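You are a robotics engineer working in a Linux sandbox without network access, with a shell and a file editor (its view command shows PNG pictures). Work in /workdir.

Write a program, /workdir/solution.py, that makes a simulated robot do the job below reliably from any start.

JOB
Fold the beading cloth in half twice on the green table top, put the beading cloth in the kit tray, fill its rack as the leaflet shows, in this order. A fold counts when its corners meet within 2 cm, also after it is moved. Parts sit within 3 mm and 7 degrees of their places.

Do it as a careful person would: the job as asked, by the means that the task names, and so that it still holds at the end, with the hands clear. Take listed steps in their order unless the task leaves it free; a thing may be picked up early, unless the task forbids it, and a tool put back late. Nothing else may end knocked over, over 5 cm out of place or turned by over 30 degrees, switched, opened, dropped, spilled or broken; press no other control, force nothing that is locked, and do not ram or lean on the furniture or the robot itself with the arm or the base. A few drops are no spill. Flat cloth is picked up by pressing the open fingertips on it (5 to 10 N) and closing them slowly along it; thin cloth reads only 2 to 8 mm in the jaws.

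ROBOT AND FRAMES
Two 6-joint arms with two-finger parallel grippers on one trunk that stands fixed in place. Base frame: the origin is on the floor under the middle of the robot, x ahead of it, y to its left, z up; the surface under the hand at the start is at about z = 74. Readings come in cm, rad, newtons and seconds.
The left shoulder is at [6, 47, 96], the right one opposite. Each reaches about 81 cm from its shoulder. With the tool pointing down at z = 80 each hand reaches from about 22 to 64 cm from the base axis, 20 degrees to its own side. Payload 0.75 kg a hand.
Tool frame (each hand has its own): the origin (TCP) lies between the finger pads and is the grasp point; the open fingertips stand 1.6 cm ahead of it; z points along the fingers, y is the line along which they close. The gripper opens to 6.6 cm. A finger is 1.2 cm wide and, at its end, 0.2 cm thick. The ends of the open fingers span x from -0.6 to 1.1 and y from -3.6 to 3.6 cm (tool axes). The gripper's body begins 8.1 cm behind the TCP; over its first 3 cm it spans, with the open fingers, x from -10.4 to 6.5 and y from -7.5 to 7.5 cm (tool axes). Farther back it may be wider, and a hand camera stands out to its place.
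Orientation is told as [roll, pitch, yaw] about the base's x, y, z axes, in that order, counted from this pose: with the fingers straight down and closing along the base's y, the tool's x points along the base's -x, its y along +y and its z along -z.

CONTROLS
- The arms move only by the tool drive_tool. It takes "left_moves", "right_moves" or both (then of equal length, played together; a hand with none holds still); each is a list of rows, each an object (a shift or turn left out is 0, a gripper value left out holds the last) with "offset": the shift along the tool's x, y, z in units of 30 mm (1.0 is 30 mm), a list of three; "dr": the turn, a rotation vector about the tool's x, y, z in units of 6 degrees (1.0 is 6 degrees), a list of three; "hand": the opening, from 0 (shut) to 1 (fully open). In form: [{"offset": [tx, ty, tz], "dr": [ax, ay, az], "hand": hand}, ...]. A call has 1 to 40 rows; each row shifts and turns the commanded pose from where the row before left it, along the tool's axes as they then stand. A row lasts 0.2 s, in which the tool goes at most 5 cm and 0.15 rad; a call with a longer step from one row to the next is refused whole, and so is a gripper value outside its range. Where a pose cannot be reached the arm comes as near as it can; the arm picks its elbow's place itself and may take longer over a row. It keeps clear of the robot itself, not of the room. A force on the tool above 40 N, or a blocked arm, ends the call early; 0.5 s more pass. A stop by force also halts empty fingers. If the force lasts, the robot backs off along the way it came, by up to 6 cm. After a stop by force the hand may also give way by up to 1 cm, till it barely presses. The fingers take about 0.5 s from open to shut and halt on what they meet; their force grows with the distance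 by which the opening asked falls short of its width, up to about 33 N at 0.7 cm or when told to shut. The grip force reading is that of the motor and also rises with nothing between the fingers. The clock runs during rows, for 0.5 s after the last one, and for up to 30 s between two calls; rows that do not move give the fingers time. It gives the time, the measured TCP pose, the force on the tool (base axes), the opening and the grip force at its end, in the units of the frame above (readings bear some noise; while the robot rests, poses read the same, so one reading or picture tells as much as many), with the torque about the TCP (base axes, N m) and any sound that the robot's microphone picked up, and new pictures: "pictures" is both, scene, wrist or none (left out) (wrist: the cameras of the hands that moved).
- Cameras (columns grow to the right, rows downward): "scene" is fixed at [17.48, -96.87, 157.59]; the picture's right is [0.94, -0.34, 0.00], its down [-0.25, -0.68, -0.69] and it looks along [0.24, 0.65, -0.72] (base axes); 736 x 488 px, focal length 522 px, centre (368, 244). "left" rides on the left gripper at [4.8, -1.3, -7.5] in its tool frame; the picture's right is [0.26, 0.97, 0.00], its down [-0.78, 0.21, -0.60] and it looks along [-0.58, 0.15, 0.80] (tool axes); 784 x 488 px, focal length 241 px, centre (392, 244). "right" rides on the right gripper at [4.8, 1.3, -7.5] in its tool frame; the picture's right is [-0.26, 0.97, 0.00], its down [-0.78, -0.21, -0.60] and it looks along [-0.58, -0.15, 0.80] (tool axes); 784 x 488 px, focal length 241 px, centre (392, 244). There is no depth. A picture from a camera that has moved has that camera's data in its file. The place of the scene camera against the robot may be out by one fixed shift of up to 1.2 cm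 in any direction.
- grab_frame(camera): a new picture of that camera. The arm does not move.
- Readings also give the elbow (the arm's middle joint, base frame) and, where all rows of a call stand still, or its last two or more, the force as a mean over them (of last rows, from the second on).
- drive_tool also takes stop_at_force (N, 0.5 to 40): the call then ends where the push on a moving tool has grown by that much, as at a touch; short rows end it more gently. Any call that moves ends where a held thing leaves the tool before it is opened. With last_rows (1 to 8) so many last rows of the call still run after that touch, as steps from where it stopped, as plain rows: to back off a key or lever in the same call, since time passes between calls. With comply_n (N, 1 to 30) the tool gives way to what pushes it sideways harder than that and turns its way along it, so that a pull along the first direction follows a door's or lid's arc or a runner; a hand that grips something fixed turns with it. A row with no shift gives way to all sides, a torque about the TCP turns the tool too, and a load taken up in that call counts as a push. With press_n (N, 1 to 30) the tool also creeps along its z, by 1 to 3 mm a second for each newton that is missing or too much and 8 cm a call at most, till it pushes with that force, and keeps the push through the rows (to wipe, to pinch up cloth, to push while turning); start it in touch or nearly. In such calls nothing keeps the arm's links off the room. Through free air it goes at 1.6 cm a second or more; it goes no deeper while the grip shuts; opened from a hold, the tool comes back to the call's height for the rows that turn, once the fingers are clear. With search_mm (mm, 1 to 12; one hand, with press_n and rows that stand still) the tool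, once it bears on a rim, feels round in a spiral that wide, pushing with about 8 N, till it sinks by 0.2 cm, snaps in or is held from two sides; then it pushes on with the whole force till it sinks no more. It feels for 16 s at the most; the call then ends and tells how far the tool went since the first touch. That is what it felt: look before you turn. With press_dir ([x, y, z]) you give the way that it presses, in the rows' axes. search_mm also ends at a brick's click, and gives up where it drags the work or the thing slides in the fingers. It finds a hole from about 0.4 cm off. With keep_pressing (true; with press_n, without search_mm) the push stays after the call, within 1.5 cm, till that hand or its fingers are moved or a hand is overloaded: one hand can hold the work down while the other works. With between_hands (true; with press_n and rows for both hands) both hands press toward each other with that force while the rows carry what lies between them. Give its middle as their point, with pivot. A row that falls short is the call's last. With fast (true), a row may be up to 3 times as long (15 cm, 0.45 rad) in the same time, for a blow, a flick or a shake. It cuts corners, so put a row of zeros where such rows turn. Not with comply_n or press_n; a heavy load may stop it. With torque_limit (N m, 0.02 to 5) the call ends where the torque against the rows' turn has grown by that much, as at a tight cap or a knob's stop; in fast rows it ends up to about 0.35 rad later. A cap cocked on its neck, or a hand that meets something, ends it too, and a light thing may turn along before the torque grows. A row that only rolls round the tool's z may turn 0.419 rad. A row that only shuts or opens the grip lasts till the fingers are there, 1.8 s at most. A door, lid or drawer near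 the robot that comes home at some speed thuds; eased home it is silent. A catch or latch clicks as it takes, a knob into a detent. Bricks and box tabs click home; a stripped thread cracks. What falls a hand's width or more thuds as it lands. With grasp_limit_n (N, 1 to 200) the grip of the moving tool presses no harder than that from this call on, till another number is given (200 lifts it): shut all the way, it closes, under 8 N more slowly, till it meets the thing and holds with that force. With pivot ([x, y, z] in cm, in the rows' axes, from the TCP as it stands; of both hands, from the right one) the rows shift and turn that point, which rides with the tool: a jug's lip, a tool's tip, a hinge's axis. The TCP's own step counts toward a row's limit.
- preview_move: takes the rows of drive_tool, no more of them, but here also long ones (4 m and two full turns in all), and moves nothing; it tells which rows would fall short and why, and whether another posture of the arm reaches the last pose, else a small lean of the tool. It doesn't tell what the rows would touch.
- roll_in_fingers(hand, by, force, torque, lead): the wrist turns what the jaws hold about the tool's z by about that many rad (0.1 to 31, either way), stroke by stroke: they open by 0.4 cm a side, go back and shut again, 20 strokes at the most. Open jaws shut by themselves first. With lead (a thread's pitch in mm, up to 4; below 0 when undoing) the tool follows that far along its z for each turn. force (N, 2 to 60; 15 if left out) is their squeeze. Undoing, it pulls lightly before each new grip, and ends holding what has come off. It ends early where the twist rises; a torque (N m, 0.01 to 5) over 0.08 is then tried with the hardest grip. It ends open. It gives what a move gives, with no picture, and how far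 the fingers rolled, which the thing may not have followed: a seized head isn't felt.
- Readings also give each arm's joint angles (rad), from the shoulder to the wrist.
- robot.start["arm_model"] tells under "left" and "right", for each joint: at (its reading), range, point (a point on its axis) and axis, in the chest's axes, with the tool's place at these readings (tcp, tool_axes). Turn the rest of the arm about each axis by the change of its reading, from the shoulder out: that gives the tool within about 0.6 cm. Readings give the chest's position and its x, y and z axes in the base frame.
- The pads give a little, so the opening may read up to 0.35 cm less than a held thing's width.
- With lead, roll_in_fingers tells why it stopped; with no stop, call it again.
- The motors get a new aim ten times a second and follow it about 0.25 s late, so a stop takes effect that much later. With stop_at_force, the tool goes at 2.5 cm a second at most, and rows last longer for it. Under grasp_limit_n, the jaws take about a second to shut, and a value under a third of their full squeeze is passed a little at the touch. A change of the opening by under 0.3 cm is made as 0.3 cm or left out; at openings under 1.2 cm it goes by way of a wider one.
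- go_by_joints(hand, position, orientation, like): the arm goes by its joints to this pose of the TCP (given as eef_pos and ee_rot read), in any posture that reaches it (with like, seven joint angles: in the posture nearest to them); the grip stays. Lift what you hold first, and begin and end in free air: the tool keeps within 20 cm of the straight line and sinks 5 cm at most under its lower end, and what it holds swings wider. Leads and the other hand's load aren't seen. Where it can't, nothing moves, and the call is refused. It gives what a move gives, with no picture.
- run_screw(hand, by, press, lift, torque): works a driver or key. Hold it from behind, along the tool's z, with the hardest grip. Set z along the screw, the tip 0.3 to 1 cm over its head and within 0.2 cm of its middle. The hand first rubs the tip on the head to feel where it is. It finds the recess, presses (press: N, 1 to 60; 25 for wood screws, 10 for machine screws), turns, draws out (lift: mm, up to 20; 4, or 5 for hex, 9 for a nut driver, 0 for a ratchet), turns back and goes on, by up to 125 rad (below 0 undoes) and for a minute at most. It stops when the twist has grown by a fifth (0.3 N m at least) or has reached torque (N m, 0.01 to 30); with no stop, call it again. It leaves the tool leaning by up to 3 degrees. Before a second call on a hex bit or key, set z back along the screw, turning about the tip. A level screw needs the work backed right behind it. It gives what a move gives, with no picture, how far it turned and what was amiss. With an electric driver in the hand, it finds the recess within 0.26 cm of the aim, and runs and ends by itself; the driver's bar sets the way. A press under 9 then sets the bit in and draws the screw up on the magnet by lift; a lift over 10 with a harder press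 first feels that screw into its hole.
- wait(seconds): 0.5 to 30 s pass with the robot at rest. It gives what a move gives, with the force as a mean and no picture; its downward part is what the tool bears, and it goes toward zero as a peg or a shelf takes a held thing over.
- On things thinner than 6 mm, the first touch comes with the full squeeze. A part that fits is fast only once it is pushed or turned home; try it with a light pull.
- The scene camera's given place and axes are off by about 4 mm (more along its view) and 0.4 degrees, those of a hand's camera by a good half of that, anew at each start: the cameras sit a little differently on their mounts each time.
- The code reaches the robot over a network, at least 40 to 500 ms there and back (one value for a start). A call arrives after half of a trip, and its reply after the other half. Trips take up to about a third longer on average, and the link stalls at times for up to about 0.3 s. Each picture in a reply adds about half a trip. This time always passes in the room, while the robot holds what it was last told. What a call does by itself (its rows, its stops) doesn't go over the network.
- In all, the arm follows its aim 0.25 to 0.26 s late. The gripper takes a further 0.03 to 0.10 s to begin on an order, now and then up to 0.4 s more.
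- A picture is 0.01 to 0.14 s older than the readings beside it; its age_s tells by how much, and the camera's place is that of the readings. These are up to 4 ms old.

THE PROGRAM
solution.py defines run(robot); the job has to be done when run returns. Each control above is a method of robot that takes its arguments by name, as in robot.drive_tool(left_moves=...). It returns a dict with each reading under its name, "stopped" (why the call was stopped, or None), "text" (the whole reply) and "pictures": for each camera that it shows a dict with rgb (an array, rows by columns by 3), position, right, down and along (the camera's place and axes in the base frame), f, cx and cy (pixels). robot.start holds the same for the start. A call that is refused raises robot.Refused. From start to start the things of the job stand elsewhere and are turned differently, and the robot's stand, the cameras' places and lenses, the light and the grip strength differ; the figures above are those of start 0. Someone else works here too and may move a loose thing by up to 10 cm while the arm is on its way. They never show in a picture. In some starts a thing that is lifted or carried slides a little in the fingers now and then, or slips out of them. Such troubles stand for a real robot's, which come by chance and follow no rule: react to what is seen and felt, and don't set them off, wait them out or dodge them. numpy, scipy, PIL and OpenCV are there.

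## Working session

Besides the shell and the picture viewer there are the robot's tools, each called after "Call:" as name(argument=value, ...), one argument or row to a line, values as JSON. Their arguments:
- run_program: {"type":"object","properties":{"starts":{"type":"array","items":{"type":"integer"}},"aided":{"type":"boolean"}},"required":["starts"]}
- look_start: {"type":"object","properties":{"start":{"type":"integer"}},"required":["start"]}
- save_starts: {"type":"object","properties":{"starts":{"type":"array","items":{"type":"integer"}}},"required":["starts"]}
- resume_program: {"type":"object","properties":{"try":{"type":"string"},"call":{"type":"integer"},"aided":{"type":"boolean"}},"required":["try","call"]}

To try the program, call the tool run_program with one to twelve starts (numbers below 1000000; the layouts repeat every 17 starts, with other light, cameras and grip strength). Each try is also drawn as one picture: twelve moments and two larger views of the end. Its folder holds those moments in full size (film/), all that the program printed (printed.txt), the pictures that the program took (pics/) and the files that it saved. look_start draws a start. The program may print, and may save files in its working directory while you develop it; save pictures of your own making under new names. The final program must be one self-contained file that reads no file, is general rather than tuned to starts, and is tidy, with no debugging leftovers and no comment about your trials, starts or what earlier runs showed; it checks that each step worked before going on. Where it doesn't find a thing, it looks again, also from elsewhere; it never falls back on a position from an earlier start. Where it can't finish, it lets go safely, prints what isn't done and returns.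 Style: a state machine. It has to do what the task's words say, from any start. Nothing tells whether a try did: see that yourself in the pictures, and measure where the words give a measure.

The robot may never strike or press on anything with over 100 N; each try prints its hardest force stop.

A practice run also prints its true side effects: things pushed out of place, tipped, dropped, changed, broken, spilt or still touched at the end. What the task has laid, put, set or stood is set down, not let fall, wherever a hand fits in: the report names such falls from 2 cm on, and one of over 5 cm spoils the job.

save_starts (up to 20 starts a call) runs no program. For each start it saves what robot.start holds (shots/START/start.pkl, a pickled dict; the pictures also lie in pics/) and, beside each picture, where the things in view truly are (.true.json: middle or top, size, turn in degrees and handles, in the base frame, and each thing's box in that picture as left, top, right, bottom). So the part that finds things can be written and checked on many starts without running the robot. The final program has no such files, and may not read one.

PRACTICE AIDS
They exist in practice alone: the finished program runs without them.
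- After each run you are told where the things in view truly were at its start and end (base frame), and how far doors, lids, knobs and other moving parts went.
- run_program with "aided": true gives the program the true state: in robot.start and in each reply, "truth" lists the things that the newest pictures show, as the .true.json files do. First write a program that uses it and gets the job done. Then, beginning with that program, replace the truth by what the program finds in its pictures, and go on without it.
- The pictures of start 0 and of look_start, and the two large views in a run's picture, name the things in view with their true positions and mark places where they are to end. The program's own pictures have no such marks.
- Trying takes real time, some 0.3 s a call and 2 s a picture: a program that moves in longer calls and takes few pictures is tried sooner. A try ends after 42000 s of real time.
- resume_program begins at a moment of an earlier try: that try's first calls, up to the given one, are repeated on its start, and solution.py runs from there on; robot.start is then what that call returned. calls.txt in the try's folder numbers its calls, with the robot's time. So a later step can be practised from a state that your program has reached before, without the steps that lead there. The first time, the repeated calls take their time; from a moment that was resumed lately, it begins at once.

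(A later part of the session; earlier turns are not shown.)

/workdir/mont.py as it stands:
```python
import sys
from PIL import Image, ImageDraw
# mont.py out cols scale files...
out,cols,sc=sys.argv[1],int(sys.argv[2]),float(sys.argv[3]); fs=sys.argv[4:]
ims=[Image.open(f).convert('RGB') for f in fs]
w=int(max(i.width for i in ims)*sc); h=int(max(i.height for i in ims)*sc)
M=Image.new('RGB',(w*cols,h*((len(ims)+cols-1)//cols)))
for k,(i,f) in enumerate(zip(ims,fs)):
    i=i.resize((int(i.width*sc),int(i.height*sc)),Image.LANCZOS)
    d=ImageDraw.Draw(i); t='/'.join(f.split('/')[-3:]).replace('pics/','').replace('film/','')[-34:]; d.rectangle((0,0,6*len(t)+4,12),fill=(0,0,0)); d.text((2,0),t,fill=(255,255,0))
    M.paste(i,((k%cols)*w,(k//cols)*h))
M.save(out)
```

```bash
cd /workdir; cat src/c_world.py src/d_rig.py
```

```text
# -------------------------------------------------------------- calibration

class World:
    """Kalman filter over both arms' errors and the poses of the table and the tray."""

    ARM_SPREAD = np.array([0.045] * 6 + [0.008] * 4 + [0.4] * 3 + [0.25] * 9)
    PLAY = np.array([0.12, 0.12, 0.1, 0.004, 0.004, 0.004])  # what no model of the arm foretells

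    def __init__(self):
        n = len(self.ARM_SPREAD)
        self.slots = {"left": slice(0, n), "right": slice(n, 2 * n)}
        self.state = np.zeros(2 * n + 6)
        self.spread = np.diag(np.r_[self.ARM_SPREAD, self.ARM_SPREAD, 4.0, 4.0, 0.06, 1.0, 1.0, 0.04] ** 2)
        self.mount = {side: mounted_camera(side, np.zeros(6)) for side in SIDES}
        self.table_found = self.tray_found = False
        self.filled = set()
        for side in SIDES:  # the TCP is known to be read nearly right
            A = np.zeros((3, len(self.state)))
            A[:, self.slots[side]] = self.error_terms(side, np.array([40.0, 20.0 * SIGN[side], 85.0]), attitude(0))[:3]
            gain = self.spread @ A.T @ np.linalg.inv(A @ self.spread @ A.T + 0.5 ** 2 * np.eye(3))
            self.spread -= gain @ A @ self.spread

    @property
    def table(self):
        return self.state[-6:-3]

    @property
    def tray(self):
        return self.state[-3:]

    @staticmethod
    def error_terms(side, p, R):
        """How joint offsets, sag and a smooth position error shift and turn the tool."""
        axes, places = arm_joints(side, p, R)
        joints = np.vstack([np.cross(axes, p - places).T, axes.T])
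        weight = p - 10 * R[:, 2] - 4 * R[:, 0]
        load = (np.cross(weight - places, -UP) * axes).sum(axis=1) / [1, 45, 30, 5, 5, 1]
        where = (p - [40.0, 20.0 * SIGN[side], 85.0]) / 20
        field = np.kron(np.r_[1.0, where], np.eye(3))
        return np.hstack([joints, (joints * load)[:, 1:5], np.vstack([field, 0 * field])])

    def error(self, side, p, R):
        return self.error_terms(side, p, R) @ self.state[self.slots[side]]

    def true_pose(self, side, p, R):
        e = self.error(side, p, R)
        return p + e[:3], turn(e[3:]) @ R

    def read_pose(self, side, p, R):
        """The reading at which the tool truly has this pose."""
        q, Q = p, R
        for _ in range(2):
            e = self.error(side, q, Q)
            q, Q = p - e[:3], turn(-e[3:]) @ R
        return q, Q

    def camera(self, side, p, R):
        centre, axes = self.mount[side]
        return p + R @ centre, R @ axes

    def on_table(self, points, margin=0.0):
        return (abs(into_frame(self.table, points)[..., :2]) < TABLE_HALF - margin).all(axis=-1)

    def in_tray(self, points, margin=0.0):
        local = into_frame(self.tray, points)
        return (abs(local[..., 0] - TRAY_LENGTH / 2) < TRAY_LENGTH / 2 + margin) & (abs(local[..., 1]) < TRAY_HALF + margin)

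    def set_tray(self, pose):
        self.state[-3:] = pose
        self.spread[-3:, :] = self.spread[:, -3:] = 0.0
        self.spread[-3:, -3:] = np.diag([0.7, 0.7, 0.025]) ** 2
        self.tray_found = True

    def edges(self, view):
        """Known edges as (kind, points, tangents) in their own frames, outside to the left."""
        (x, y), z = TABLE_HALF, TABLE_Z - 0.1
        eye = into_frame(self.table, view.centre)
        out = [("table", *segment((-x, y, z), (x, y, z), 50)), ("table", *segment((x, -y, z), (-x, -y, z), 50)),
               ("seam", *segment((x, y, z), (x, -y, z), 80))]
        if eye[0] > -x:
            out.append(("table", *segment((-x, -y, z), (-x, y, z), 120)))
        if self.tray_found:
            eye, w = into_frame(self.tray, view.centre), TRAY_HALF
            near = RACK_Z if eye[0] > 0 else TABLE_Z
            out.append(("tray", *segment((0, -w, near), (0, w, near), 30)))
            for s in (1, -1):
                if s * eye[1] < w:
                    for a, b, top in ((0, RACK_DEPTH, RACK_Z), (RACK_DEPTH + 1, TRAY_LENGTH, RIM_Z)):
                        out.append(("tray", *segment(*[(a, s * w, top), (b, s * w, top)][::s], int(b - a))))
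            for name, (y, radius) in HOLES.items():
                if name not in self.filled:
                    points, tangents = circle(np.array([RACK_X, y, RACK_Z]), radius)
                    out.append(("hole", points, -tangents))
        return out

    def locate(self, side, view, p, R, learn=True):
        """Fit the true tool pose of a picture to the known edges; view.tool gets it."""
        A = np.zeros((12, len(self.state)))
        A[:6, self.slots[side]] = self.error_terms(side, p, R)
        A[6:, -6:] = np.eye(6)
        mean = A @ self.state
        prior = A @ self.spread @ A.T + np.diag(np.r_[self.PLAY, np.zeros(6)] ** 2)
        precision = np.linalg.inv(prior)

        def pixels(z, points, on_tray):
            placed = np.where(on_tray[:, None], from_frame(z[9:], points), from_frame(z[6:9], points))
            return project(placed, *self.camera(side, p + z[:3], turn(z[3:6]) @ R), view.lens)

        def settle(z):
            view.tool = (p + z[:3], turn(z[3:6]) @ R)
            view.centre, view.axes = self.camera(side, *view.tool)

        z, spread, information = mean, prior, np.zeros((12, 12))
        settle(z)
        edges = self.edges(view)
        kinds = np.concatenate([[kind] * len(points) for kind, points, _ in edges])
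        points, tangents = (np.vstack([edge[k] for edge in edges]) for k in (1, 2))
        on_tray = (kinds == "tray") | (kinds == "hole")
        view.rack_fit = 0
        for least in (4.0, 4.0, 3.0, 2.5, 2.0):
            uv = pixels(z, points, on_tray)
            normal = unit(pixels(z, points + 0.01 * tangents, on_tray) - uv)[:, ::-1] * [1, -1]
            J = np.array([((pixels(z + d, points, on_tray) - uv) * normal).sum(axis=1) for d in np.eye(12) * 1e-5]).T / 1e-5
            reach = least + 3 * np.sqrt(((J @ spread) * J).sum(axis=1))
            placed = np.where(on_tray[:, None], from_frame(z[9:], points), from_frame(z[6:9], points))
            span = view.lens[0] / norm(placed - view.centre)
            usable = view.sees(placed) & (reach < np.where(kinds == "hole", 1.3 * span, np.where(on_tray, 45, 150)))
            found, hit = self.find_edges(view, kinds, uv, normal, np.minimum(reach, 70), usable)
            if hit.sum() < 12:
                break
            scale = np.maximum(reach[hit] / 4, 0.7)
            for shrink in (2.0, 1.0, 0.5):
                z, information = robust_fit(
                    lambda x: ((pixels(x, points[hit], on_tray[hit]) - found[hit]) * normal[hit]).sum(axis=1),
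                    z, mean, precision, np.maximum(scale * shrink, 0.7), rounds=2)
            information *= 0.25  # neighbouring edge points share their errors
            spread = np.linalg.inv(precision + 0.3 * information)
            settle(z)
            close = hit & (abs(((pixels(z, points, on_tray) - found) * normal).sum(axis=1)) < 1.2)
            view.rack_fit = int((close & (kinds == "hole")).sum())
            view.rack_due = int((usable & (kinds == "hole")).sum())
            view.fit = (int(close.sum()), int(hit.sum()), int(usable.sum()), found[close], found[hit & ~close])  #DBG
        view.z, view.info, view.surprise = z, information, z - mean  #DBG
        if learn:
            gain = self.spread @ A.T @ precision
            self.state = self.state + gain @ (z - mean)
            self.spread = self.spread - gain @ (prior - np.linalg.inv(precision + information)) @ gain.T

    @staticmethod
    def find_edges(view, kinds, uv, normal, reach, usable):
        """Search across each edge for the change of colour that belongs to its kind."""
        found, hit = uv.copy(), np.zeros(len(uv), bool)
        looks = {"table": (view.tint, 0.035), "seam": (view.blue.clip(0, 0.3), 0.045),
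                 "tray": (-view.red.clip(0, 0.25), 0.04), "hole": (view.light, 0.15)}
        table, cloth = view.is_table().astype(np.float32), view.is_cloth().astype(np.float32)
        for kind, (image, least) in looks.items():
            i = np.flatnonzero(usable & (kinds == kind))
            if len(i) == 0:
                continue
            offset, strength = scan(image, uv[i], normal[i], reach[i])
            found[i] = uv[i] + normal[i] * offset[:, None]
            inner, outer = found[i] - 4 * normal[i], found[i] + 4 * normal[i]
            good = (strength > least) & view.open_at(inner) & view.open_at(outer)
            good &= (sample(cloth, inner) < 0.5) | (kind == "hole")
            if kind == "table":
                good &= (sample(table, inner) > 0.5) & (sample(table, outer) < 0.5) & (sample(cloth, outer) < 0.5)
            elif kind == "seam":
                good &= (sample(table, inner) > 0.5) & (sample(view.blue, outer) > 0.12) & (sample(view.red, outer) < 0.04)
            elif kind == "tray":
                good &= sample(view.red, outer) < 0.07
            else:
                good &= sample(view.is_wood().astype(np.float32), outer) + (sample(view.rgb[..., 1], outer) > 240) > 0.5
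            hit[i] = good
        return found, hit

    def find_table(self, views):
        """Lay the table's rectangle over the green that the pictures show."""
        cell = 1.0
        grid = level_grid((-30, -130), (150, 130), cell, TABLE_Z)
        votes = np.zeros(grid.shape[:2], np.float32)
        for view in views:
            green, seen = view.from_above(view.is_table(), grid)
            dark, _ = view.from_above((view.rgb.max(axis=2) < 0.35 * view.level) | view.is_cloth(), grid)
            votes += seen * (green - 0.4 * (1 - green) * (1 - dark))
        size = np.round(2 * TABLE_HALF / cell).astype(int)
        score = cv2.boxFilter(votes, -1, (int(size[1]), int(size[0])), normalize=False, borderType=cv2.BORDER_CONSTANT)
        if score.max() < 400:
            return False
        best = score > score.max() - 10
        self.state[-6:-3] = np.r_[grid[best].mean(axis=0)[:2], 0.0]
        self.table_found = True
        return True

    def search_tray(self, views):
        """The pose at which the tray's outline best covers the wood on the table, or None."""
        cell, best = 0.4, (0.0, None)
        local = level_grid((-3, -TRAY_HALF - 3), (TRAY_LENGTH + 3, TRAY_HALF + 3), cell, RIM_Z)
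        inside = (abs(local[..., 0] - TRAY_LENGTH / 2) < TRAY_LENGTH / 2) & (abs(local[..., 1]) < TRAY_HALF)
        template = np.where(inside, 1.0, -1.5).astype(np.float32)
        for y, radius in HOLES.values():
            template[np.hypot(local[..., 0] - RACK_X, local[..., 1] - y) < radius] = -3.0
        for yaw in self.table[2] + np.radians(np.arange(-24, 25, 2)):
            grid = from_frame((*self.table[:2], yaw), level_grid((-40, -68), (40, 68), cell, RIM_Z))
            votes = np.zeros(grid.shape[:2], np.float32)
            for view in views:
                wood = view.is_wood() & (view.rgb[..., 0] > 0.8 * view.level)
                vote, seen = view.from_above(wood.astype(np.float32) - view.is_table(), grid)
                votes += vote * seen * self.on_table(grid)
            score = cv2.matchTemplate(votes / len(views), template, cv2.TM_CCORR)
            i, j = np.unravel_index(score.argmax(), score.shape)
            if score[i, j] > best[0]:
                origin = grid[i, j] - turn(UP * yaw) @ local[0, 0]
                best = (score[i, j], np.array([origin[0], origin[1], yaw]))
        dbg("tray score", best)  #DBG
        return best[1] if best[0] * cell ** 2 > 150 else None


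# ------------------------------------------------------------------- motion

class Rig:
    """Both arms, moved in true poses, and their calibrated cameras."""

    def __init__(self, robot):
        self.robot, self.reply, self.world = robot, robot.start, World()
        self.green = {side: (-0.085, -0.2) for side in SIDES}
        self.aim = {side: self.reading(side) for side in SIDES}  # the commanded poses, as read
        self.calls = 0  #DBG
        self.truth = robot.start.get("truth")  #DBG

    def reading(self, side):
        R = Rotation.from_euler("xyz", self.reply[side + "_ee_rot"]).as_matrix() @ POINTING_DOWN
        return np.array(self.reply[side + "_eef_pos"]), R

    def pose(self, side):
        return self.world.true_pose(side, *self.reading(side))

    def opening(self, side):
        return self.reply[side + "_opening"]

    def drive(self, rows, **options):
        """Play each side's rows; returns why the arms stopped early, or None."""
        count = max(len(r) for r in rows.values())
        for first in range(0, count, 40):
            chunk = {side: (r + [{}] * (count - len(r)))[first:first + 40] for side, r in rows.items()}
            extras = {key: value for key, value in options.items() if key != "pictures" or first + 40 >= count}
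            self.reply = self.robot.drive_tool(**{side + "_moves": r for side, r in chunk.items()}, **extras)
            for side, played in chunk.items():
                p, R = self.aim[side]
                for row in played:
                    p, R = p + R @ row.get("offset", (0, 0, 0)) * 3, R @ turn(np.radians(row.get("dr", (0, 0, 0))) * 6)
                lost = self.reply["stopped"] or "press_n" in options or norm(p - self.reading(side)[0]) > 2.5
                self.aim[side] = self.reading(side) if lost else (p, R)
            self.calls += 1  #DBG
            self.truth = self.reply.get("truth") or self.truth  #DBG
            dbg(f"  [{self.calls}] t{self.reply['t']} w{time.time() - T0:.0f} n{count}", *[f"{s[0]} {self.pose(s)[0]} {np.degrees(self.pose(s)[1][2, 1]):.2f} F{self.reply[s + '_wrist_force'][2]} T{(self.pose(s)[1].T @ self.reply[s + '_torque'])[0]:.2f} o{self.opening(s)} g{self.reply[s + '_gripper_force']}" for s in rows], *options.keys(), self.reply["stopped"] or "")  #DBG
            if self.reply["stopped"]:
                break
        return self.reply["stopped"]

    def rows(self, ways, step=3.5, jaw=None):
        """Rows that take the hands together through their lists of true poses.

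        A pose may have the jaws' opening as a third item; jaw sets it at once.
        """
        rows = {side: [] for side in ways}
        now = {side: self.aim[side] for side in ways}
        width = {side: self.opening(side) for side in ways}
        for stage in zip(*ways.values()):
            goals = {side: self.world.read_pose(side, *pose[:2]) for side, pose in zip(ways, stage)}
            legs = {side: (p - now[side][0], now[side][1].T @ turn_between(now[side][1], R)) for side, (p, R) in goals.items()}
            count = int(max(np.ceil(max(norm(d) / step, norm(w) / min(0.14, 0.05 * step), 1)) for d, w in legs.values()))
            for (side, (d, w)), pose in zip(legs.items(), stage):
                for i in range(count):
                    R = now[side][1] @ turn(w * i / count)
                    row = {"offset": (R.T @ d / count / 3).tolist(), "dr": (np.degrees(w) / count / 6).tolist()}
                    if len(pose) > 2:
                        row["hand"] = float(np.clip(np.interp(i + 1, [0, count], [width[side], pose[2]]) / JAW, 0, 1))
                    elif jaw is not None:
                        row["hand"] = float(np.clip(jaw / JAW, 0, 1))
                    rows[side].append(row)
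                width[side] = pose[2] if len(pose) > 2 else width[side]
            now = goals
        return rows

    def move(self, ways, step=3.5, jaw=None, rest=0, **options):
        return self.drive({side: r + [{}] * rest for side, r in self.rows(ways, step, jaw).items()}, **options)

    def go(self, side, p, R=None, **options):
        return self.move({side: [(np.asarray(p, float), self.pose(side)[1] if R is None else R)]}, **options)

    def jaws(self, sides, width, rows=2, **options):
        return self.drive({side: [{"hand": float(np.clip(width / JAW, 0, 1))}] * rows for side in sides}, **options)

    @staticmethod
    def backed_off(side, p, R, rise):
        """A pose a little above this one, from which every joint comes down the same way."""
        axes, places = arm_joints(side, p, R)
        J = np.vstack([np.cross(axes, p - places).T, axes.T])
        back = np.linalg.lstsq(J, np.r_[UP * rise, 0, 0, 0], rcond=1e-3)[0]
        back[[1, 2, 4]] = np.where(back[[1, 2, 4]] < 0, -1, 1) * np.maximum(abs(back[[1, 2, 4]]), 0.018)
        back[[0, 3, 5]] = 0.014, -0.025, 0.03
        d, w = np.split(J @ back, 2)
        return p + d, turn(w) @ R

    def settle(self, goals, within=0.15, tries=4, rise=1.0, **options):
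        """Bring the hands exactly to their true poses; returns whether they are there.

        Each try comes down the same way, so friction holds the joints back
        alike and even a very small correction is followed.
        """
        for _ in range(tries):
            backs = {side: self.backed_off(side, p, R, rise) for side, (p, R) in goals.items()}
            ways = {side: [backs[side], backs[side], goal, goal, goal] for side, goal in goals.items()}
            if self.move(ways, step=2.5, **options):
                return False
            for side in goals:
                self.aim[side] = self.reading(side)
            dbg("     settle", {s[0]: (p - self.pose(s)[0], np.degrees(turn_between(self.pose(s)[1], R))) for s, (p, R) in goals.items()})  #DBG
            goals = {side: (p, R) for side, (p, R) in goals.items()
                     if max(norm(p - self.pose(side)[0]), 20 * norm(turn_between(self.pose(side)[1], R))) > within}
            if not goals:
                return True
        return False

    def view(self, side, learn=True):
        """The hand's picture in the last reply, with the fingers masked and the pose fitted."""
        view = View(self.reply["pictures"][side], self.green[side])
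        self.green[side] = view.green
        view.centre, view.axes = self.world.mount[side]
        for sign in (1, -1):
            for hull in FINGER_HULLS:
                outline = np.round(view.pixel(place_finger(hull, self.opening(side), sign))).astype(np.int32)
                cv2.fillConvexPoly(view.blind, cv2.convexHull(outline), 1)
        view.blind = cv2.dilate(view.blind, np.ones((5, 5), np.uint8))
        view.tool = self.pose(side)
        view.centre, view.axes = self.world.camera(side, *view.tool)
        if self.world.table_found:
            self.world.locate(side, view, *self.reading(side), learn=learn)
            dbg("     view", side, getattr(view, "fit", [0] * 3)[:3], view.rack_fit, view.surprise[:3], np.degrees(view.surprise[3:6]))  #DBG
        pickle.dump(dict(side=side, pic=self.reply["pictures"][side], centre=view.centre, axes=view.axes, tool=view.tool, blind=np.packbits(view.blind), opening=self.opening(side), reading=self.reading(side), truth=self.truth, world=self.world.__dict__), open(f"v{self.calls:03d}_{side}.pkl", "wb"))  #DBG
        return view

    def look(self, *sides, learn=True):
        """Fresh pictures from hands at rest."""
        for _ in range(3):
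            self.drive({side: [{}] for side in sides}, pictures="wrist")
            if all(side in self.reply["pictures"] for side in sides):
                return [self.view(side, learn) for side in sides]
        raise Trouble("a hand camera gives no picture")
```

```bash
cd /workdir; cat src/e_cloth.py dev/exp.py dev/load.py e16.py
```

```text
# -------------------------------------------------------------------- cloth

class Cloth:
    """The cloth's outline on a level surface, put together from some pictures.

    Its corners run near left, near right, far right, far left.
    """

    CELL = 0.15

    def __init__(self, views, centre, z=TABLE_Z + 0.1, span=42.0):
        grid = level_grid(centre[:2] - span, centre[:2] + span, self.CELL, z)
        orange, weight = np.zeros((2,) + grid.shape[:2], np.float32)
        for view in views:
            value, seen = view.from_above(view.is_cloth(), grid)
            dark, _ = view.from_above(view.rgb.max(axis=2) < 0.22 * view.level, grid)
            sharpness = seen * (dark < 0.1) * ((view.centre[2] - z) / norm(grid - view.centre) ** 2) ** 4
            orange += value * sharpness
            weight += sharpness
        mask = cv2.morphologyEx((orange > 0.5 * weight).astype(np.uint8), cv2.MORPH_CLOSE, np.ones((7, 7), np.uint8))
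        mask = cv2.morphologyEx(mask, cv2.MORPH_OPEN, np.ones((3, 3), np.uint8))
        outlines = cv2.findContours(mask, cv2.RETR_EXTERNAL, cv2.CHAIN_APPROX_NONE)[0]
        outline = max(outlines, key=cv2.contourArea, default=np.zeros((1, 1, 2), np.int32))
        self.area = cv2.contourArea(outline) * self.CELL ** 2
        j, i = outline[:, 0].T
        self.edge = grid[i, j]
        self.clear = cv2.erode((weight > 0).astype(np.uint8), np.ones((7, 7), np.uint8))[i, j] > 0
        self.mask, self.grid = mask, grid  #DBG
        yaw = wrap(-np.radians(cv2.minAreaRect(outline)[2]), np.pi / 2)
        self.ahead, self.left = toward(yaw), toward(yaw + np.pi / 2)
        found = [self.corner(a * self.ahead, b * self.left) for a, b in ((-1, 1), (-1, -1), (1, -1), (1, 1))]
        self.corners, self.sure = (np.array(column) for column in zip(*found))
        self.centre = self.corners.mean(axis=0)
        self.size = np.array([np.ptp(self.edge @ self.ahead), np.ptp(self.edge @ self.left)])

    def corner(self, a, b):
        """The corner between the edges that face a and b, and whether both are in plain sight there."""
        tip = self.edge[np.argmax(self.edge @ (a + b))]
        u, v = (self.edge - tip) @ a, (self.edge - tip) @ b
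        lines = []
        for across, along in ((u, v), (v, u)):
            near = self.clear & (along < -0.5) & (along > -4.0) & (abs(across) < -0.6 * along)
            if near.sum() < 12:
                return tip, False
            lines.append(np.polyfit(along[near], across[near], 1))
        shift = np.linalg.solve([[1.0, -lines[0][0]], [-lines[1][0], 1.0]], [lines[0][1], lines[1][1]])
        return (tip + shift[0] * a + shift[1] * b, True) if norm(shift) < 0.8 else (tip, False)

    def rim(self, through, direction):
        """Where the line through a point leaves the cloth in this direction."""
        off = abs((self.edge - through) @ np.cross(UP, direction))
        return through + direction * ((self.edge[off < off.min() + 1.0] - through) @ direction).max()
def boot(robot):
    rig=Rig(robot); W=rig.world; r0=robot.start
    shots={h:[(View(r0['pictures'][h]),rig.opening(h))] for h in SIDES}
    for h in SIDES: W.mount[h]=mounted_camera(h,fit_mount(h,shots[h]))
    W.find_table([View(r0['pictures']['scene'])]+[rig.view(h) for h in SIDES])
    vs=[rig.view(h) for h in SIDES]
    rig.move({"left":[(np.array([33,20,96.]),attitude(-0.3))],"right":[(np.array([28,-27,96.]),attitude(0.0))]}); vs+=rig.look(*SIDES)
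    W.set_tray(W.search_tray(vs)); dbg('tray0',W.tray)
    vs[-1]=rig.view('right'); rig.vs=vs
    dbg('table',W.table,'tray',W.tray)
    return rig
def keep(rig): pickle.dump(rig.world.__dict__,open('/workdir/world.pkl','wb'))
def again(robot):
    rig=Rig(robot); rig.world.__dict__.update(pickle.load(open('/workdir/world.pkl','rb'))); return rig
def corners(rig,tag=''):
    t=[t for t in (rig.truth or []) if t['name']=='beading cloth']
    if not t: return np.zeros((4,3))
    t=t[0]; dbg(tag,'TRUE',t['own_corners'],t['top_z'],t['lies_open']); return np.array(t['own_corners'])
def snap(rig,tag='',sides=SIDES):
    rig.drive({h:[{}] for h in sides},pictures='both'); return corners(rig,tag)
def variant(L):
    import os
    k=0
    while True:
        try: os.mkdir(f'/workdir/vars/{k}'); break
        except FileExistsError: k+=1
    dbg('VARIANT',k,L[k%len(L)]); return L[k%len(L)]
def leaning(h,tip,yaw,to,most=57.5,least=0):
    for lean in np.radians(np.arange(least,70,2)):
        R=attitude(yaw,lean,to); p=tip-R[:,2]*TIP
        if stretch(h,p,R)<most: break
    return p,R
def pinch(rig,G,op=6.5,force=9,n=14):
    rig.move({h:[(p+UP*6,R)] for h,(p,R) in G.items()},jaw=op)
    rig.settle({h:(p+UP*0.9,R) for h,(p,R) in G.items()},within=0.25,tries=3)
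    for h in G:
        dn=(G[h][1].T@-UP).tolist()
        rig.drive({h:[{}]*5},press_n=force,press_dir=dn,keep_pressing=True)
    for h in G:
        dn=(G[h][1].T@-UP).tolist()
        rig.drive({h:[{}]*7},press_n=force+2,press_dir=dn,comply_n=1,keep_pressing=True)
    dn=np.mean([G[h][1].T@-UP for h in G],axis=0).tolist()
    for _ in range(6):
        if not rig.drive({h:[{'hand':float(w)/JAW,'dr':[0,0,0.1*(-1)**i]} for i,w in enumerate(np.r_[np.arange(rig.opening(h)-op/n,1.1,-op/n),0,0,0,0])] for h in G},press_n=force,comply_n=1,press_dir=dn): break
def report(c,tag=''):
    dbg(tag,'PAIRS',np.round([norm(c[a]-c[b]) for a,b in((0,3),(1,2),(0,1),(3,2),(0,2),(1,3))],1))

def drag(rig,D,force=3,R=None):
    "D: side -> (from, to)"
    Rr={h:R or attitude(-SIGN[h]*np.pi/2) for h in D}
    rig.move({h:[(at_height(a,TABLE_Z+TIP+6),Rr[h])] for h,(a,b) in D.items()},jaw=0)
    rig.settle({h:(at_height(a,TABLE_Z+TIP+1.3),Rr[h]) for h,(a,b) in D.items()},within=0.4,tries=2)
    rig.drive({h:[{}]*5 for h in D},press_n=force); snap(rig,'pressed',['right'])
    rig.drive({h:[{'offset':(Rr[h].T@at_height(b-a,0)/24).tolist()}]*8+[{}] for h,(a,b) in D.items()},press_n=force)
    rig.move({h:[(rig.pose(h)[0]+UP*7,Rr[h])] for h in D},step=2)
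def run(robot):
    try: main(robot)
    except Exception:
        import traceback; dbg('CRASH',traceback.format_exc()[-600:].replace('\n',' | '))
import glob,sys,os
src=''.join(open(f).read() for f in sorted(glob.glob('/workdir/src/*.py')))
exec(compile(src,'all','exec'),globals())
def dbg(*a):
    if VERB: print(*a)
VERB=False
def readpose(r,h): return np.array(r[h+'_eef_pos']),Rotation.from_euler('xyz',r[h+'_ee_rot']).as_matrix()@POINTING_DOWN
def mkview(W,r,h):
    v=View(r['pictures'][h]); v.centre,v.axes=W.mount[h]
    for sg in(1,-1):
        for hull in FINGER_HULLS: cv2.fillConvexPoly(v.blind,cv2.convexHull(np.round(v.pixel(place_finger(hull,r[h+'_opening'],sg))).astype(np.int32)),1)
    v.blind=cv2.dilate(v.blind,np.ones((5,5),np.uint8))
    v.tool=W.true_pose(h,*readpose(r,h)); v.centre,v.axes=W.camera(h,*v.tool)
    return v
def draw(v):
    im=v.rgb.astype(np.uint8).copy(); im[v.blind>0,2]=120
    if hasattr(v,'fit'):
        for u in v.fit[3]: cv2.circle(im,tuple(np.round(u).astype(int).tolist()),1,(255,0,255),-1)
        for u in v.fit[4]: cv2.circle(im,tuple(np.round(u).astype(int).tolist()),2,(255,0,0),-1)
    return im
def sheet(ims,cols,sc,out='/workdir/v/a.png'):
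    ims=[cv2.resize(i,None,fx=sc,fy=sc,interpolation=cv2.INTER_AREA if sc<1 else cv2.INTER_CUBIC) for i in ims]
    ims+=[ims[0]*0]*(-len(ims)%cols)
    cv2.imwrite(out,np.vstack([np.hstack(ims[i:i+cols]) for i in range(0,len(ims),cols)])[...,::-1])
def loadview(f):
    d=pickle.load(open(f,'rb')); v=View(d['pic']); v.centre,v.axes,v.tool=d['centre'],d['axes'],d['tool']
    v.blind=np.unpackbits(d['blind'])[:v.blind.size].reshape(v.blind.shape); v.d=d; v.W=World(); v.W.__dict__.update(d['world']); return v
X=np.array([1.,0,0]); Y=np.array([0,1.,0])
LAY=((5.5,9.6),(9,5.8),(12,2.8),(14.5,1.4))
LET=((15.4,1.4,1.5),(16.6,1.8,3),(17.4,3,4.2),(17.4,8,4.2))
def reaching(side, tip, R, axis, most=57.5):
    for angle in np.radians(np.arange(0, 61, 2)):
        poses = [(tip - Q[:, 2] * TIP, Q) for Q in (turn(axis * s * angle) @ R for s in (1, -1))]
        best = min(poses, key=lambda pose: stretch(side, *pose))
        if stretch(side, *best) < most: break
    return best
def tip(rig,h):
    p,R=rig.pose(h); return p+R[:,2]*TIP
def gather(rig,G,op,force,lev=6,comply=True,shift=0,least=0.15):
    rig.settle({h:(p+UP*0.9,R) for h,(p,R) in G.items()},within=0.25,tries=3)
    dn=np.mean([R.T@-UP for _,R in G.values()],axis=0).tolist()
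    rig.drive({h:[{}]*5 for h in G},press_n=force,press_dir=dn)
    if lev: rig.drive({h:[{}]*lev for h in G},press_n=force+2,comply_n=1,press_dir=dn)
    for _ in range(6):
        if not rig.drive({h:[{'hand':float(w)/JAW,'dr':[0,0,0.1*(-1)**i],'offset':[0,shift/27*(i<9),0]} for i,w in enumerate(np.r_[np.linspace(rig.opening(h),1.15,10)[1:],0,0,0,0])] for h in G},press_n=force,press_dir=dn,pictures='both',**(dict(comply_n=1) if comply else {})): break
    dbg('GRIP',[rig.opening(h) for h in G])
    if min(rig.opening(h) for h in G)>=least: return True
    rig.drive({h:[{'hand':float(w)/JAW,'offset':[0,-shift/15,0]} for w in np.linspace(1.5,op,5)] for h in G})
    rig.move({h:[(p+UP*8,R)] for h,(p,R) in G.items()}); return False
def aim(rig,M,R0,inset,z,op):
    for _ in range(3):
        r=unit(M['left']-M['right']); d=np.cross(r,UP); yaw=heading(r)
        rig.move({h:[reaching(h,at_height(M[h],TABLE_Z+12),turn(UP*yaw)@R0[h],d,58)] for h in SIDES},jaw=op,rest=1)
        old=dict(M); ok=True
        for h,v in zip(SIDES,rig.look(*SIDES)):
            c=Cloth([v],(old['left']+old['right'])/2,span=28,z=z[h]); a,b=np.argsort(-SIGN[h]*c.corners@r)[:2]
            m=(c.corners[a]+c.corners[b])/2; o=np.cross(UP,unit(c.corners[b]-c.corners[a])); o*=np.sign(o@r)*SIGN[h]
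            M[h]=c.rim(m-o*4,o)-o*inset[h]; dbg('own',h,c.corners[[a,b],:2].ravel(),c.sure[[a,b]],M[h]); ok&=c.sure[[a,b]].all() and norm(M[h]-old[h])<2.5
        if ok: break
    r=unit(M['left']-M['right']); d=np.cross(r,UP)
    return {h:reaching(h,at_height(M[h],z[h]+0.1),turn(UP*heading(r))@R0[h],d,58.5) for h in SIDES}
def fold1(rig):
    W=rig.world; cl=Cloth(rig.vs,at_height(W.table,0)+[-8,0,0]); corners(rig)
    M={h:cl.rim(cl.centre,SIGN[h]*cl.left)-SIGN[h]*cl.left*1.8 for h in SIDES}
    for _ in range(3):
        G=aim(rig,M,{'left':attitude(-np.pi),'right':attitude(0)},dict(left=1.3,right=1.6),dict(left=74.1,right=74.1),4.2)
        if gather(rig,G,4.2,6,comply=False): break
    lo=W.tray[1]+TRAY_HALF+17.5; yc=min(-4.5,cl.centre[1]) if lo<-4.5 else max(lo,-2)
    edge=from_frame(W.table,[-30,into_frame(W.table,[25,yc,0])[1],0])[0]; hem=np.array([max(29.0,edge+4.5),yc,TABLE_Z]); d=X
    x0=max(21.0,edge-3.5); over=x0<edge-2.5; s0=x0-hem[0]
    T={h:at_height(tip(rig,h),TABLE_Z) for h in G}; C=(T['left']+T['right'])/2; r=unit(T['left']-T['right']); half=norm(T['left']-C)-0.2
    tw=turn(UP*wrap(heading(d)+np.pi/2-heading(r),np.pi)); r2=tw@r
    up=lambda h,z: reaching(h,C+SIGN[h]*half*r+UP*z,G[h][1],r,58)
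    at=lambda h,s,z,*w: (*reaching(h,hem+d*s+SIGN[h]*half*r2+UP*z,tw@G[h][1],r2),*w)
    rig.move({h:[up(h,12),up(h,20),at(h,s0,20),at(h,s0,20),at(h,s0,20),at(h,s0,17),at(h,s0,12.5 if over else 15.6)] for h in G},step=2.8,rest=2,pictures='both'); corners(rig,'f1 hang'); dbg('OVER',over,edge,tip(rig,'left'),tip(rig,'right'))
    for h in G: rig.aim[h]=rig.reading(h)
    rig.move({h:[at(h,*a) for a in ((2,12.2 if over else 13.0),)+LAY] for h in G},step=1.8,rest=1)
    rig.move({h:[at(h,*a) for a in LET] for h in G},step=1.2)
    rig.move({h:[(hem+[10,14*SIGN[h],14],attitude(-SIGN[h]*0.8)),(hem+[5,10.5*SIGN[h],19],attitude(0))] for h in SIDES},jaw=4.2,rest=2,pictures='both')
    report(corners(rig,'FOLD1')); return hem
def nip(rig,edge,inward,outer,op,force,lean,level=True,side='right'):
    R=attitude(heading(inward)-np.pi/2,np.radians(lean),heading(inward)); p=at_height(edge+inward*(outer+op/2),TABLE_Z+0.15)-R[:,2]*TIP
    rig.move({side:[(p+UP*4,R)]},jaw=op)
    rig.settle({side:(p+UP*1.1,R)},within=0.2,tries=3); dn=(R.T@-UP).tolist()
    rig.drive({side:[{}]*(4 if level else 7)},press_n=force,press_dir=dn)
    if level: rig.drive({side:[{}]*6},press_n=force,comply_n=1,press_dir=dn,pictures='wrist')
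    p0,R0=rig.pose(side); ws=np.linspace(op,1.15,int((op-1.15)/0.33)+1); d=(ws[0]-ws[1])/2*(R.T@inward)/3
    rows=[{'hand':float(w)/JAW,'offset':d.tolist(),'dr':[0,0,0.1*(-1)**i]} for i,w in enumerate(ws[1:])]+[{'hand':0,'offset':(d/2).tolist(),'dr':[0,0,0.1*(-1)**i]} for i in range(6)]
    rig.drive({side:rows},press_n=force,press_dir=dn,pictures='both'); p1,R1=rig.pose(side)
    r=dict(out=(p0+R0[:,2]*TIP-edge)@inward-op/2,z=p0[2]-TIP-74,r0=np.degrees(R0[2,1]),r1=np.degrees(R1[2,1]),mv=(p1-p0)@inward,o=rig.opening(side))
    dbg('NIP',' '.join(f'{a} {b:.2f}' for a,b in r.items())); return r['out']+op
def fold2(rig,hem,S):
    W=rig.world; vs={h:rig.view(h) for h in SIDES}; c=Cloth(vs.values(),hem+X*8,span=26,z=74.3); dbg('own',c.corners[:,:2].ravel(),c.sure)
    ey=unit(c.corners[0]-c.corners[1]); ex=np.cross(ey,UP); R=attitude(heading(ex)); v=vs['right']
    cr=Cloth([v],hem+X*8,span=26,z=74.2); B=cr.corners[1]; dbg('ownB',B,cr.sure)
    P=cr.rim(B+ex*S+ey*5,-ey); rig.move({'left':[(np.array([33,28,96.]),attitude(0))],'right':[(P+ey*2+UP*9,R)]})
    d=nip(rig,P,ey,-0.7,4.8,12,2.5); corners(rig,'pinch2')
    T=at_height(tip(rig,'right'),TABLE_Z); yL=max(W.tray[1]+TRAY_HALF+17.5,0.0); s=max(0,T[1]+32.2-d-yL)
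    at=lambda O,a,z,*w: (*reaching('right',O+ey*a+UP*z,R,ex),*w)
    rig.move({'right':[at(T,1,4),at(T,4-s/2,9),at(T,7-s,12),at(T,12-s,13)]},step=2,rest=2,pictures='both'); tr=corners(rig,'top2')
    v=rig.view('right'); c=Cloth([v],hem+X*8,span=26,z=74.3); dbg('ownF',c.corners[:,:2].ravel(),c.sure)
    A=c.corners[0]
    if not c.sure[0] or norm((A-tr[0])[:2])>1.5: A=np.array([min(tr[[0,3],0]),max(tr[[0,3],1]),74]); dbg('USING TRUTH')
    e2=unit(at_height(A-(T+ey*(12-s)-ex*S),0)+ey*8); ey=unit(ey+np.cross(UP,ey)*np.clip((A-T+ex*S)@np.cross(UP,ey)/26,-.2,.2)); ex=np.cross(ey,UP); R=attitude(heading(ex))
    Gl=at_height(A+ex*(S-0.35)-ey*(d-0.3),TABLE_Z); dbg('GOAL',Gl,A,np.degrees(heading(ex)))
    rig.move({'right':[at(Gl,-8,9)]},step=2,rest=1,pictures='both'); rig.view('right'); rig.aim['right']=rig.reading('right')
    rig.move({'right':[at(Gl,-2,3.6),at(Gl,0,1.6)]},step=1.5,rest=1,pictures='both'); dbg('TIP',tip(rig,'right'),Gl); corners(rig,'down2')
    rig.move({'right':[at(Gl,0.6,1.6,1.5),at(Gl,1.8,1.6,3.5),at(Gl,1.8,1.6,3.5),at(Gl,6,1.6,3.5),at(Gl,6.5,8,3.5)]},step=1.2)
    rig.move({'right':[at(Gl+ex*(9-S),-6,15,4.2)]},rest=2,pictures='both'); report(corners(rig,'FOLD2'))
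    return Gl+ex*(8-S)
def carry(rig,Gl,V):
    W=rig.world; tx,ty=toward(W.tray[2]),toward(W.tray[2]+np.pi/2)
    c=Cloth([rig.view('right')],Gl,span=22,z=75.0); dbg('ownQ',c.corners[:,:2].ravel(),c.sure,c.size,c.area); ex,ey=c.ahead,c.left
    if V=='u': d=nip(rig,c.rim(c.centre,-ey),ey,-0.8,5.2,12,4.5)-0.5
    if V=='v': d=nip(rig,c.rim(c.centre,-ey),ey,-0.8,4.2,8,9,level=False)-1.3
    report(corners(rig,'pinch3')); T=at_height(tip(rig,'right'),TABLE_Z)
    def w(p,z,a,lean=0.35,*o):
        R=attitude(a,lean,a+np.pi/2); return (p+UP*z-R[:,2]*TIP,R,*o)
    E=from_frame(W.tray,[20,-8.7+d,TABLE_Z]); K=E+ty*17+tx*0.5; a=np.clip(wrap(heading(K-T)+np.pi/2),-0.6,0.6); a0=W.tray[2]
    rig.move({'right':[w(T,4,heading(ex)),w(T+(K-T)*0.4,7,a*0.6),w(K,7,a*0.4)]},step=2,rest=1,pictures='both'); report(corners(rig,'carry'))
    rig.move({'right':[w(E+ty*10,6.5,a0),w(E+ty*4,5,a0)]},step=2,rest=1); rig.aim['right']=rig.reading('right')
    rig.move({'right':[w(E,2.2,a0,0.2)]},step=1.5,rest=1,pictures='both'); report(corners(rig,'over'))
    rig.move({'right':[w(E-ty*0.3,2.0,a0,.2,1.6),w(E-ty*1.0,2.0,a0,.2,3.4),w(E-ty*2,4,a0,.2,4),w(E-ty*3,9,a0,.2,4)]},step=1.2)
    rig.move({'right':[(from_frame(W.tray,[18,-2,91.5]),attitude(0))]},rest=2,pictures='both'); t=corners(rig,'END'); report(t); rig.view('right'); dbg('INTRAY',into_frame(W.tray,t)[:,:2].ravel())
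def main(robot):
    V=variant([(s,c) for c in 'uv' for s in (3,5,8)])
    rig=boot(robot); hem=fold1(rig); Gl=fold2(rig,hem,V[0]); carry(rig,Gl,V[1])
```

```bash
cd /workdir; ls runs | grep 023; ls runs/023_start36 runs/023_start36/pics | head -90; cat t13.py pick.py; grep -v "settle\|view" runs/023_start36/log.txt | cut -c1-200 | sed -n 20,90p
```

```text
023_start34
023_start35
023_start36
023_start37
023_start38
023_start39
023_start40
023_start44
023_start45
023_start46
023_start47
023_start48
runs/023_start36:
calls.txt
film
film.png
log.txt
pics
printed.txt
solution.py
v000_left.pkl
v000_right.pkl
v002_left.pkl
v002_right.pkl
v004_left.pkl
v004_right.pkl
v013_left.pkl
v013_right.pkl
v021_right.pkl
v022_right.pkl
v025_right.pkl
v036_right.pkl

runs/023_start36/pics:
000_left.json
000_left.png
000_right.json
000_right.png
000_scene.json
000_scene.png
002_left.json
002_left.png
002_right.json
002_right.png
005_left.json
005_left.png
005_right.json
005_right.png
011_left.json
011_left.png
011_right.json
011_right.png
011_scene.json
011_scene.png
012_left.json
012_left.png
012_right.json
012_right.png
012_scene.json
012_scene.png
016_left.json
016_left.png
016_right.json
016_right.png
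016_scene.json
016_scene.png
023_right.json
023_right.png
025_right.json
025_right.png
025_scene.json
025_scene.png
026_right.json
026_right.png
026_scene.json
026_scene.png
027_right.json
027_right.png
027_scene.json
027_scene.png
028_right.json
028_right.png
028_scene.json
028_scene.png
030_right.json
030_right.png
030_scene.json
030_scene.png
037_right.json
037_right.png
037_scene.json
037_scene.png
038_right.json
038_right.png
038_scene.json
038_scene.png
040_right.json
040_right.png
040_scene.json
040_scene.png
042_right.json
042_right.png
import sys; sys.path.insert(0,'dev'); from load import *
import glob,re,ast
for s in map(int,sys.argv[2:]):
    d=f'runs/{sys.argv[1]}_start{s}'; txt=open(d+'/log.txt').read(); T={m[1]:np.array(ast.literal_eval(m[2])) for m in re.finditer(r'(?m)^(.*) TRUE (\[\[.*\]\]) ',txt)}
    V=sorted(glob.glob(d+'/v*_right.pkl'))[-4:]; v1,v2=loadview(V[0]),loadview(V[1])
    tp=np.array(re.search(r'TIP \[([-\d. ]+)\]',txt)[1].split(),float)
    L=txt.splitlines(); k=[i for i,l in enumerate(L) if l.startswith('pinch2')][0]; g=np.array(re.search(r' r \[ *([-\d. ]+)\]',L[k-1])[1].split(),float)
    c1=Cloth([v1],np.array([37,0,74.]),span=26,z=74.3); c=Cloth([v2],np.array([37,0,74.]),span=26,z=74.3); X,Y=np.eye(3)[:2]
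    F=c.corners[3]; rim=c.rim(F-X*8.5-Y*5,Y); t=T['FOLD2']; e=(t[1]+t[2]-t[0]-t[3])[:2]/2
    print(s,re.search(r'o\S+',L[k-1])[0],'grip from FR %.1f from B %.1f rim %.1f'%(c1.corners[2][0]-g[0],g[0]-c1.corners[1][0],g[1]-c1.rim(g+Y*4,-Y)[1]),c1.sure[1:3],'e',e,'ideal: F-x %.2f rim-y %.2f F-y %.2f'%(F[0]-tp[0]+e[0],rim[1]-tp[1]+e[1],F[1]-tp[1]+e[1]),'dx %.2f'%(F[0]-tp[0]+e[0]-c1.corners[2][0]+g[0]),'tipz %.1f'%(tp[2]-74))
import sys,glob
# pick.py RUN cam k1,k2 starts... : k-th pictures (from the end if negative)
run,cam,ks=sys.argv[1:4]
for s in sys.argv[4:]:
    f=sorted(glob.glob(f'runs/{run}_start{s}/pics/*_{cam}.png'))
    print(*[f[int(k)] for k in ks.split(',')],end=' ')
OVER False 19.31378223742622 [21.15 13.58 89.26] [ 21.27 -15.08  89.31]
  [11] t34.9 w262 n18 l [42.61 13.6  76.68] -1.11 F2.3 T-0.15 o0.27 g8.5 r [ 42.73 -14.68  76.64] 0.77 F1.7 T0.10 o0.27 g9.4 
  [12] t37.9 w288 n10 l [45.34 13.73 81.51] -2.12 F-5.4 T-0.13 o4.22 g0.0 r [ 45.31 -14.97  81.76] 2.07 F-4.4 T0.10 o4.18 g0.1 
  [13] t41.7 w303 n14 l [33.51 10.27 91.35] 1.69 F-4.7 T0.11 o4.22 g0.0 r [ 33.62 -11.5   91.43] -1.67 F-3.8 T-0.08 o4.18 g0.0 pictures 
FOLD1 TRUE [[28.4, 16.6, 74.2], [28.8, -15.8, 74.2], [29.1, -16.6, 74.1], [28.9, 15.7, 74.1]] 75.5 0.53
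 PAIRS [ 1.   0.9 32.4 32.3 33.2 31.5]
own [ 28.15  16.46  28.81 -16.41  44.75 -16.28  44.44  15.38] [ True  True  True  True]
ownB [ 28.79 -16.44  74.2 ] [False  True  True False]
  [14] t44.7 w312 n6 l [32.81 27.64 95.52] 0.48 F0.0 T0.13 o4.22 g0.1 r [ 31.51 -14.28  83.26] -0.11 F1.6 T0.05 o4.18 g0.1 
  [15] t45.9 w315 n1 r [ 31.44 -14.49  79.83] 2.33 F1.8 T0.06 o4.79 g0.1 
  [16] t47.8 w320 n5 r [ 31.45 -14.48  76.8 ] 2.48 F2.8 T0.11 o4.79 g0.0 
  [17] t49.9 w327 n5 r [ 31.75 -14.76  76.98] 2.42 F2.3 T0.09 o4.79 g0.2 
  [18] t51.6 w339 n4 r [ 31.79 -14.72  75.74] 2.56 F19.7 T0.54 o4.83 g0.7 press_n press_dir 
  [19] t54.0 w372 n6 r [ 31.79 -14.73  75.73] 2.50 F16.4 T0.09 o4.79 g0.3 press_n comply_n press_dir pictures 
  [20] t58.5 w432 n17 r [ 32.31 -12.71  75.83] 2.56 F14.9 T-0.04 o0.38 g10.4 press_n press_dir pictures 
NIP out -0.71 z 0.08 r0 2.50 r1 2.56 mv 2.00 o 0.38
pinch2 TRUE [[27.9, 15.8, 74.2], [29.6, -12.9, 77.4], [30.3, -14.0, 74.1], [28.4, 15.0, 74.1]] 77.4 0.5
  [21] t62.7 w486 n14 r [ 31.75 -16.22  87.85] -0.99 F1.3 T-0.15 o0.3 g8.7 pictures 
top2 TRUE [[25.8, 3.6, 74.2], [29.1, -16.2, 89.5], [29.5, -17.5, 86.2], [26.3, 2.7, 74.1]] 89.5 0.37
ownF [ 28.25   3.59  27.2  -14.86  37.25 -23.71  42.03   4.68] [False False False  True]
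USING TRUTH
GOAL [28.96  0.22 74.  ] [25.8  3.6 74. ] 8.137696589520035
  [22] t65.5 w513 n6 r [29.55 -8.12 83.62] -1.09 F0.9 T0.07 o0.3 g9.1 pictures 
  [23] t68.8 w539 n9 r [29.09  0.55 77.34] -0.28 F2.7 T-0.08 o0.3 g9.0 pictures 
TIP [29.09  0.54 75.69] [28.96  0.22 74.  ]
down2 TRUE [[25.8, 4.6, 74.2], [26.3, 0.7, 78.7], [26.8, -0.6, 75.6], [26.4, 3.7, 74.1]] 78.7 0.26
  [24] t73.0 w562 n13 r [28.06  6.64 82.01] 2.59 F-3.0 T0.06 o3.5 g0.0 
  [25] t75.3 w568 n7 r [35.29 -4.45 89.64] -0.51 F-2.4 T-0.12 o4.1 g0.0 pictures 
FOLD2 TRUE [[25.8, 4.6, 74.2], [26.6, 4.7, 74.6], [26.7, 3.8, 75.5], [26.4, 3.7, 74.1]] 77.5 0.26
 PAIRS [1.1 1.3 0.9 1.4 1.8 1.1]
ownQ [ 28.11   4.43  26.16 -11.77  42.29 -10.85  40.11   3.98] [False False  True False] [15.9 16.2] 211.44375
  [26] t77.7 w573 n4 r [33.7  -9.78 79.25] 8.03 F-3.2 T0.09 o4.1 g0.0 
  [27] t79.6 w581 n5 r [33.96 -9.49 77.23] 9.29 F2.9 T0.07 o4.1 g0.0 
  [28] t81.6 w598 n5 r [ 34.15 -10.61  76.66] 8.93 F1.2 T0.10 o4.1 g0.0 
  [29] t83.7 w605 n5 r [ 34.21 -10.44  76.9 ] 9.18 F1.7 T0.09 o4.1 g0.1 
  [30] t86.0 w615 n7 r [ 33.98 -10.6   76.  ] 8.88 F13.6 T0.33 o4.14 g2.0 press_n press_dir 
  [31] t89.9 w657 n15 r [34.67 -8.71 75.89] 9.52 F10.1 T-0.11 o0.34 g30.9 press_n press_dir pictures 
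NIP out -0.98 z 0.35 r0 8.88 r1 9.52 mv 1.90 o 0.34
pinch3 TRUE [[26.0, 5.0, 74.2], [26.9, 4.9, 74.6], [27.2, 3.7, 75.5], [26.6, 4.1, 74.1]] 78.2 0.24
 PAIRS [1.1 1.5 1.  1.6 2.2 1. ]
  [32] t93.7 w698 n12 r [ 44.81 -20.23  81.75] 19.50 F0.5 T-0.04 o0.3 g30.4 pictures 
carry TRUE [[33.7, -9.9, 74.3], [34.6, -9.9, 74.4], [35.6, -11.2, 75.8], [34.4, -10.7, 74.1]] 82.3 0.22
 PAIRS [1.1 2.2 0.9 2.1 2.7 0.9]
  [33] t96.9 w724 n9 r [ 44.32 -32.87  79.29] 19.63 F-3.0 T0.04 o0.3 g30.7 
  [34] t98.9 w743 n5 r [ 45.21 -37.19  78.33] 11.79 F-0.8 T-0.08 o0.3 g30.6 pictures 
over TRUE [[36.6, -23.2, 74.7], [37.6, -23.3, 75.1], [38.2, -24.9, 76.2], [37.2, -23.6, 74.6]] 79.7 0.25
 PAIRS [0.7 2.  1.1 2.3 2.8 0.7]
  [35] t102.0 w765 n9 r [ 44.63 -40.29  84.33] 11.67 F-5.1 T-0.06 o3.99 g0.0 
  [36] t104.2 w771 n6 r [ 42.75 -32.58  91.06] -0.21 F-4.2 T-0.09 o3.99 g0.0 pictures 
END TRUE [[36.6, -23.1, 74.7], [37.6, -23.3, 75.1], [38.2, -24.8, 76.1], [37.2, -23.6, 74.6]] 78.4 0.27
 PAIRS [0.8 1.9 1.1 2.2 2.7 0.7]
INTRAY [11.82  7.22 12.82  7.02 13.42  5.52 12.42  6.72]
```

```bash
cd /workdir; python3 mont.py v/a.png 3 0.66 $(for s in 34 37 38; do ls runs/023_start$s/pics/*_right.png | sed -n '9,11p'; done); for s in 34 37 38; do grep VARIANT runs/023_start$s/log.txt; done
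```

```text
VARIANT 4 (5, 'v')
VARIANT 5 (8, 'v')
VARIANT 0 (3, 'u')
```

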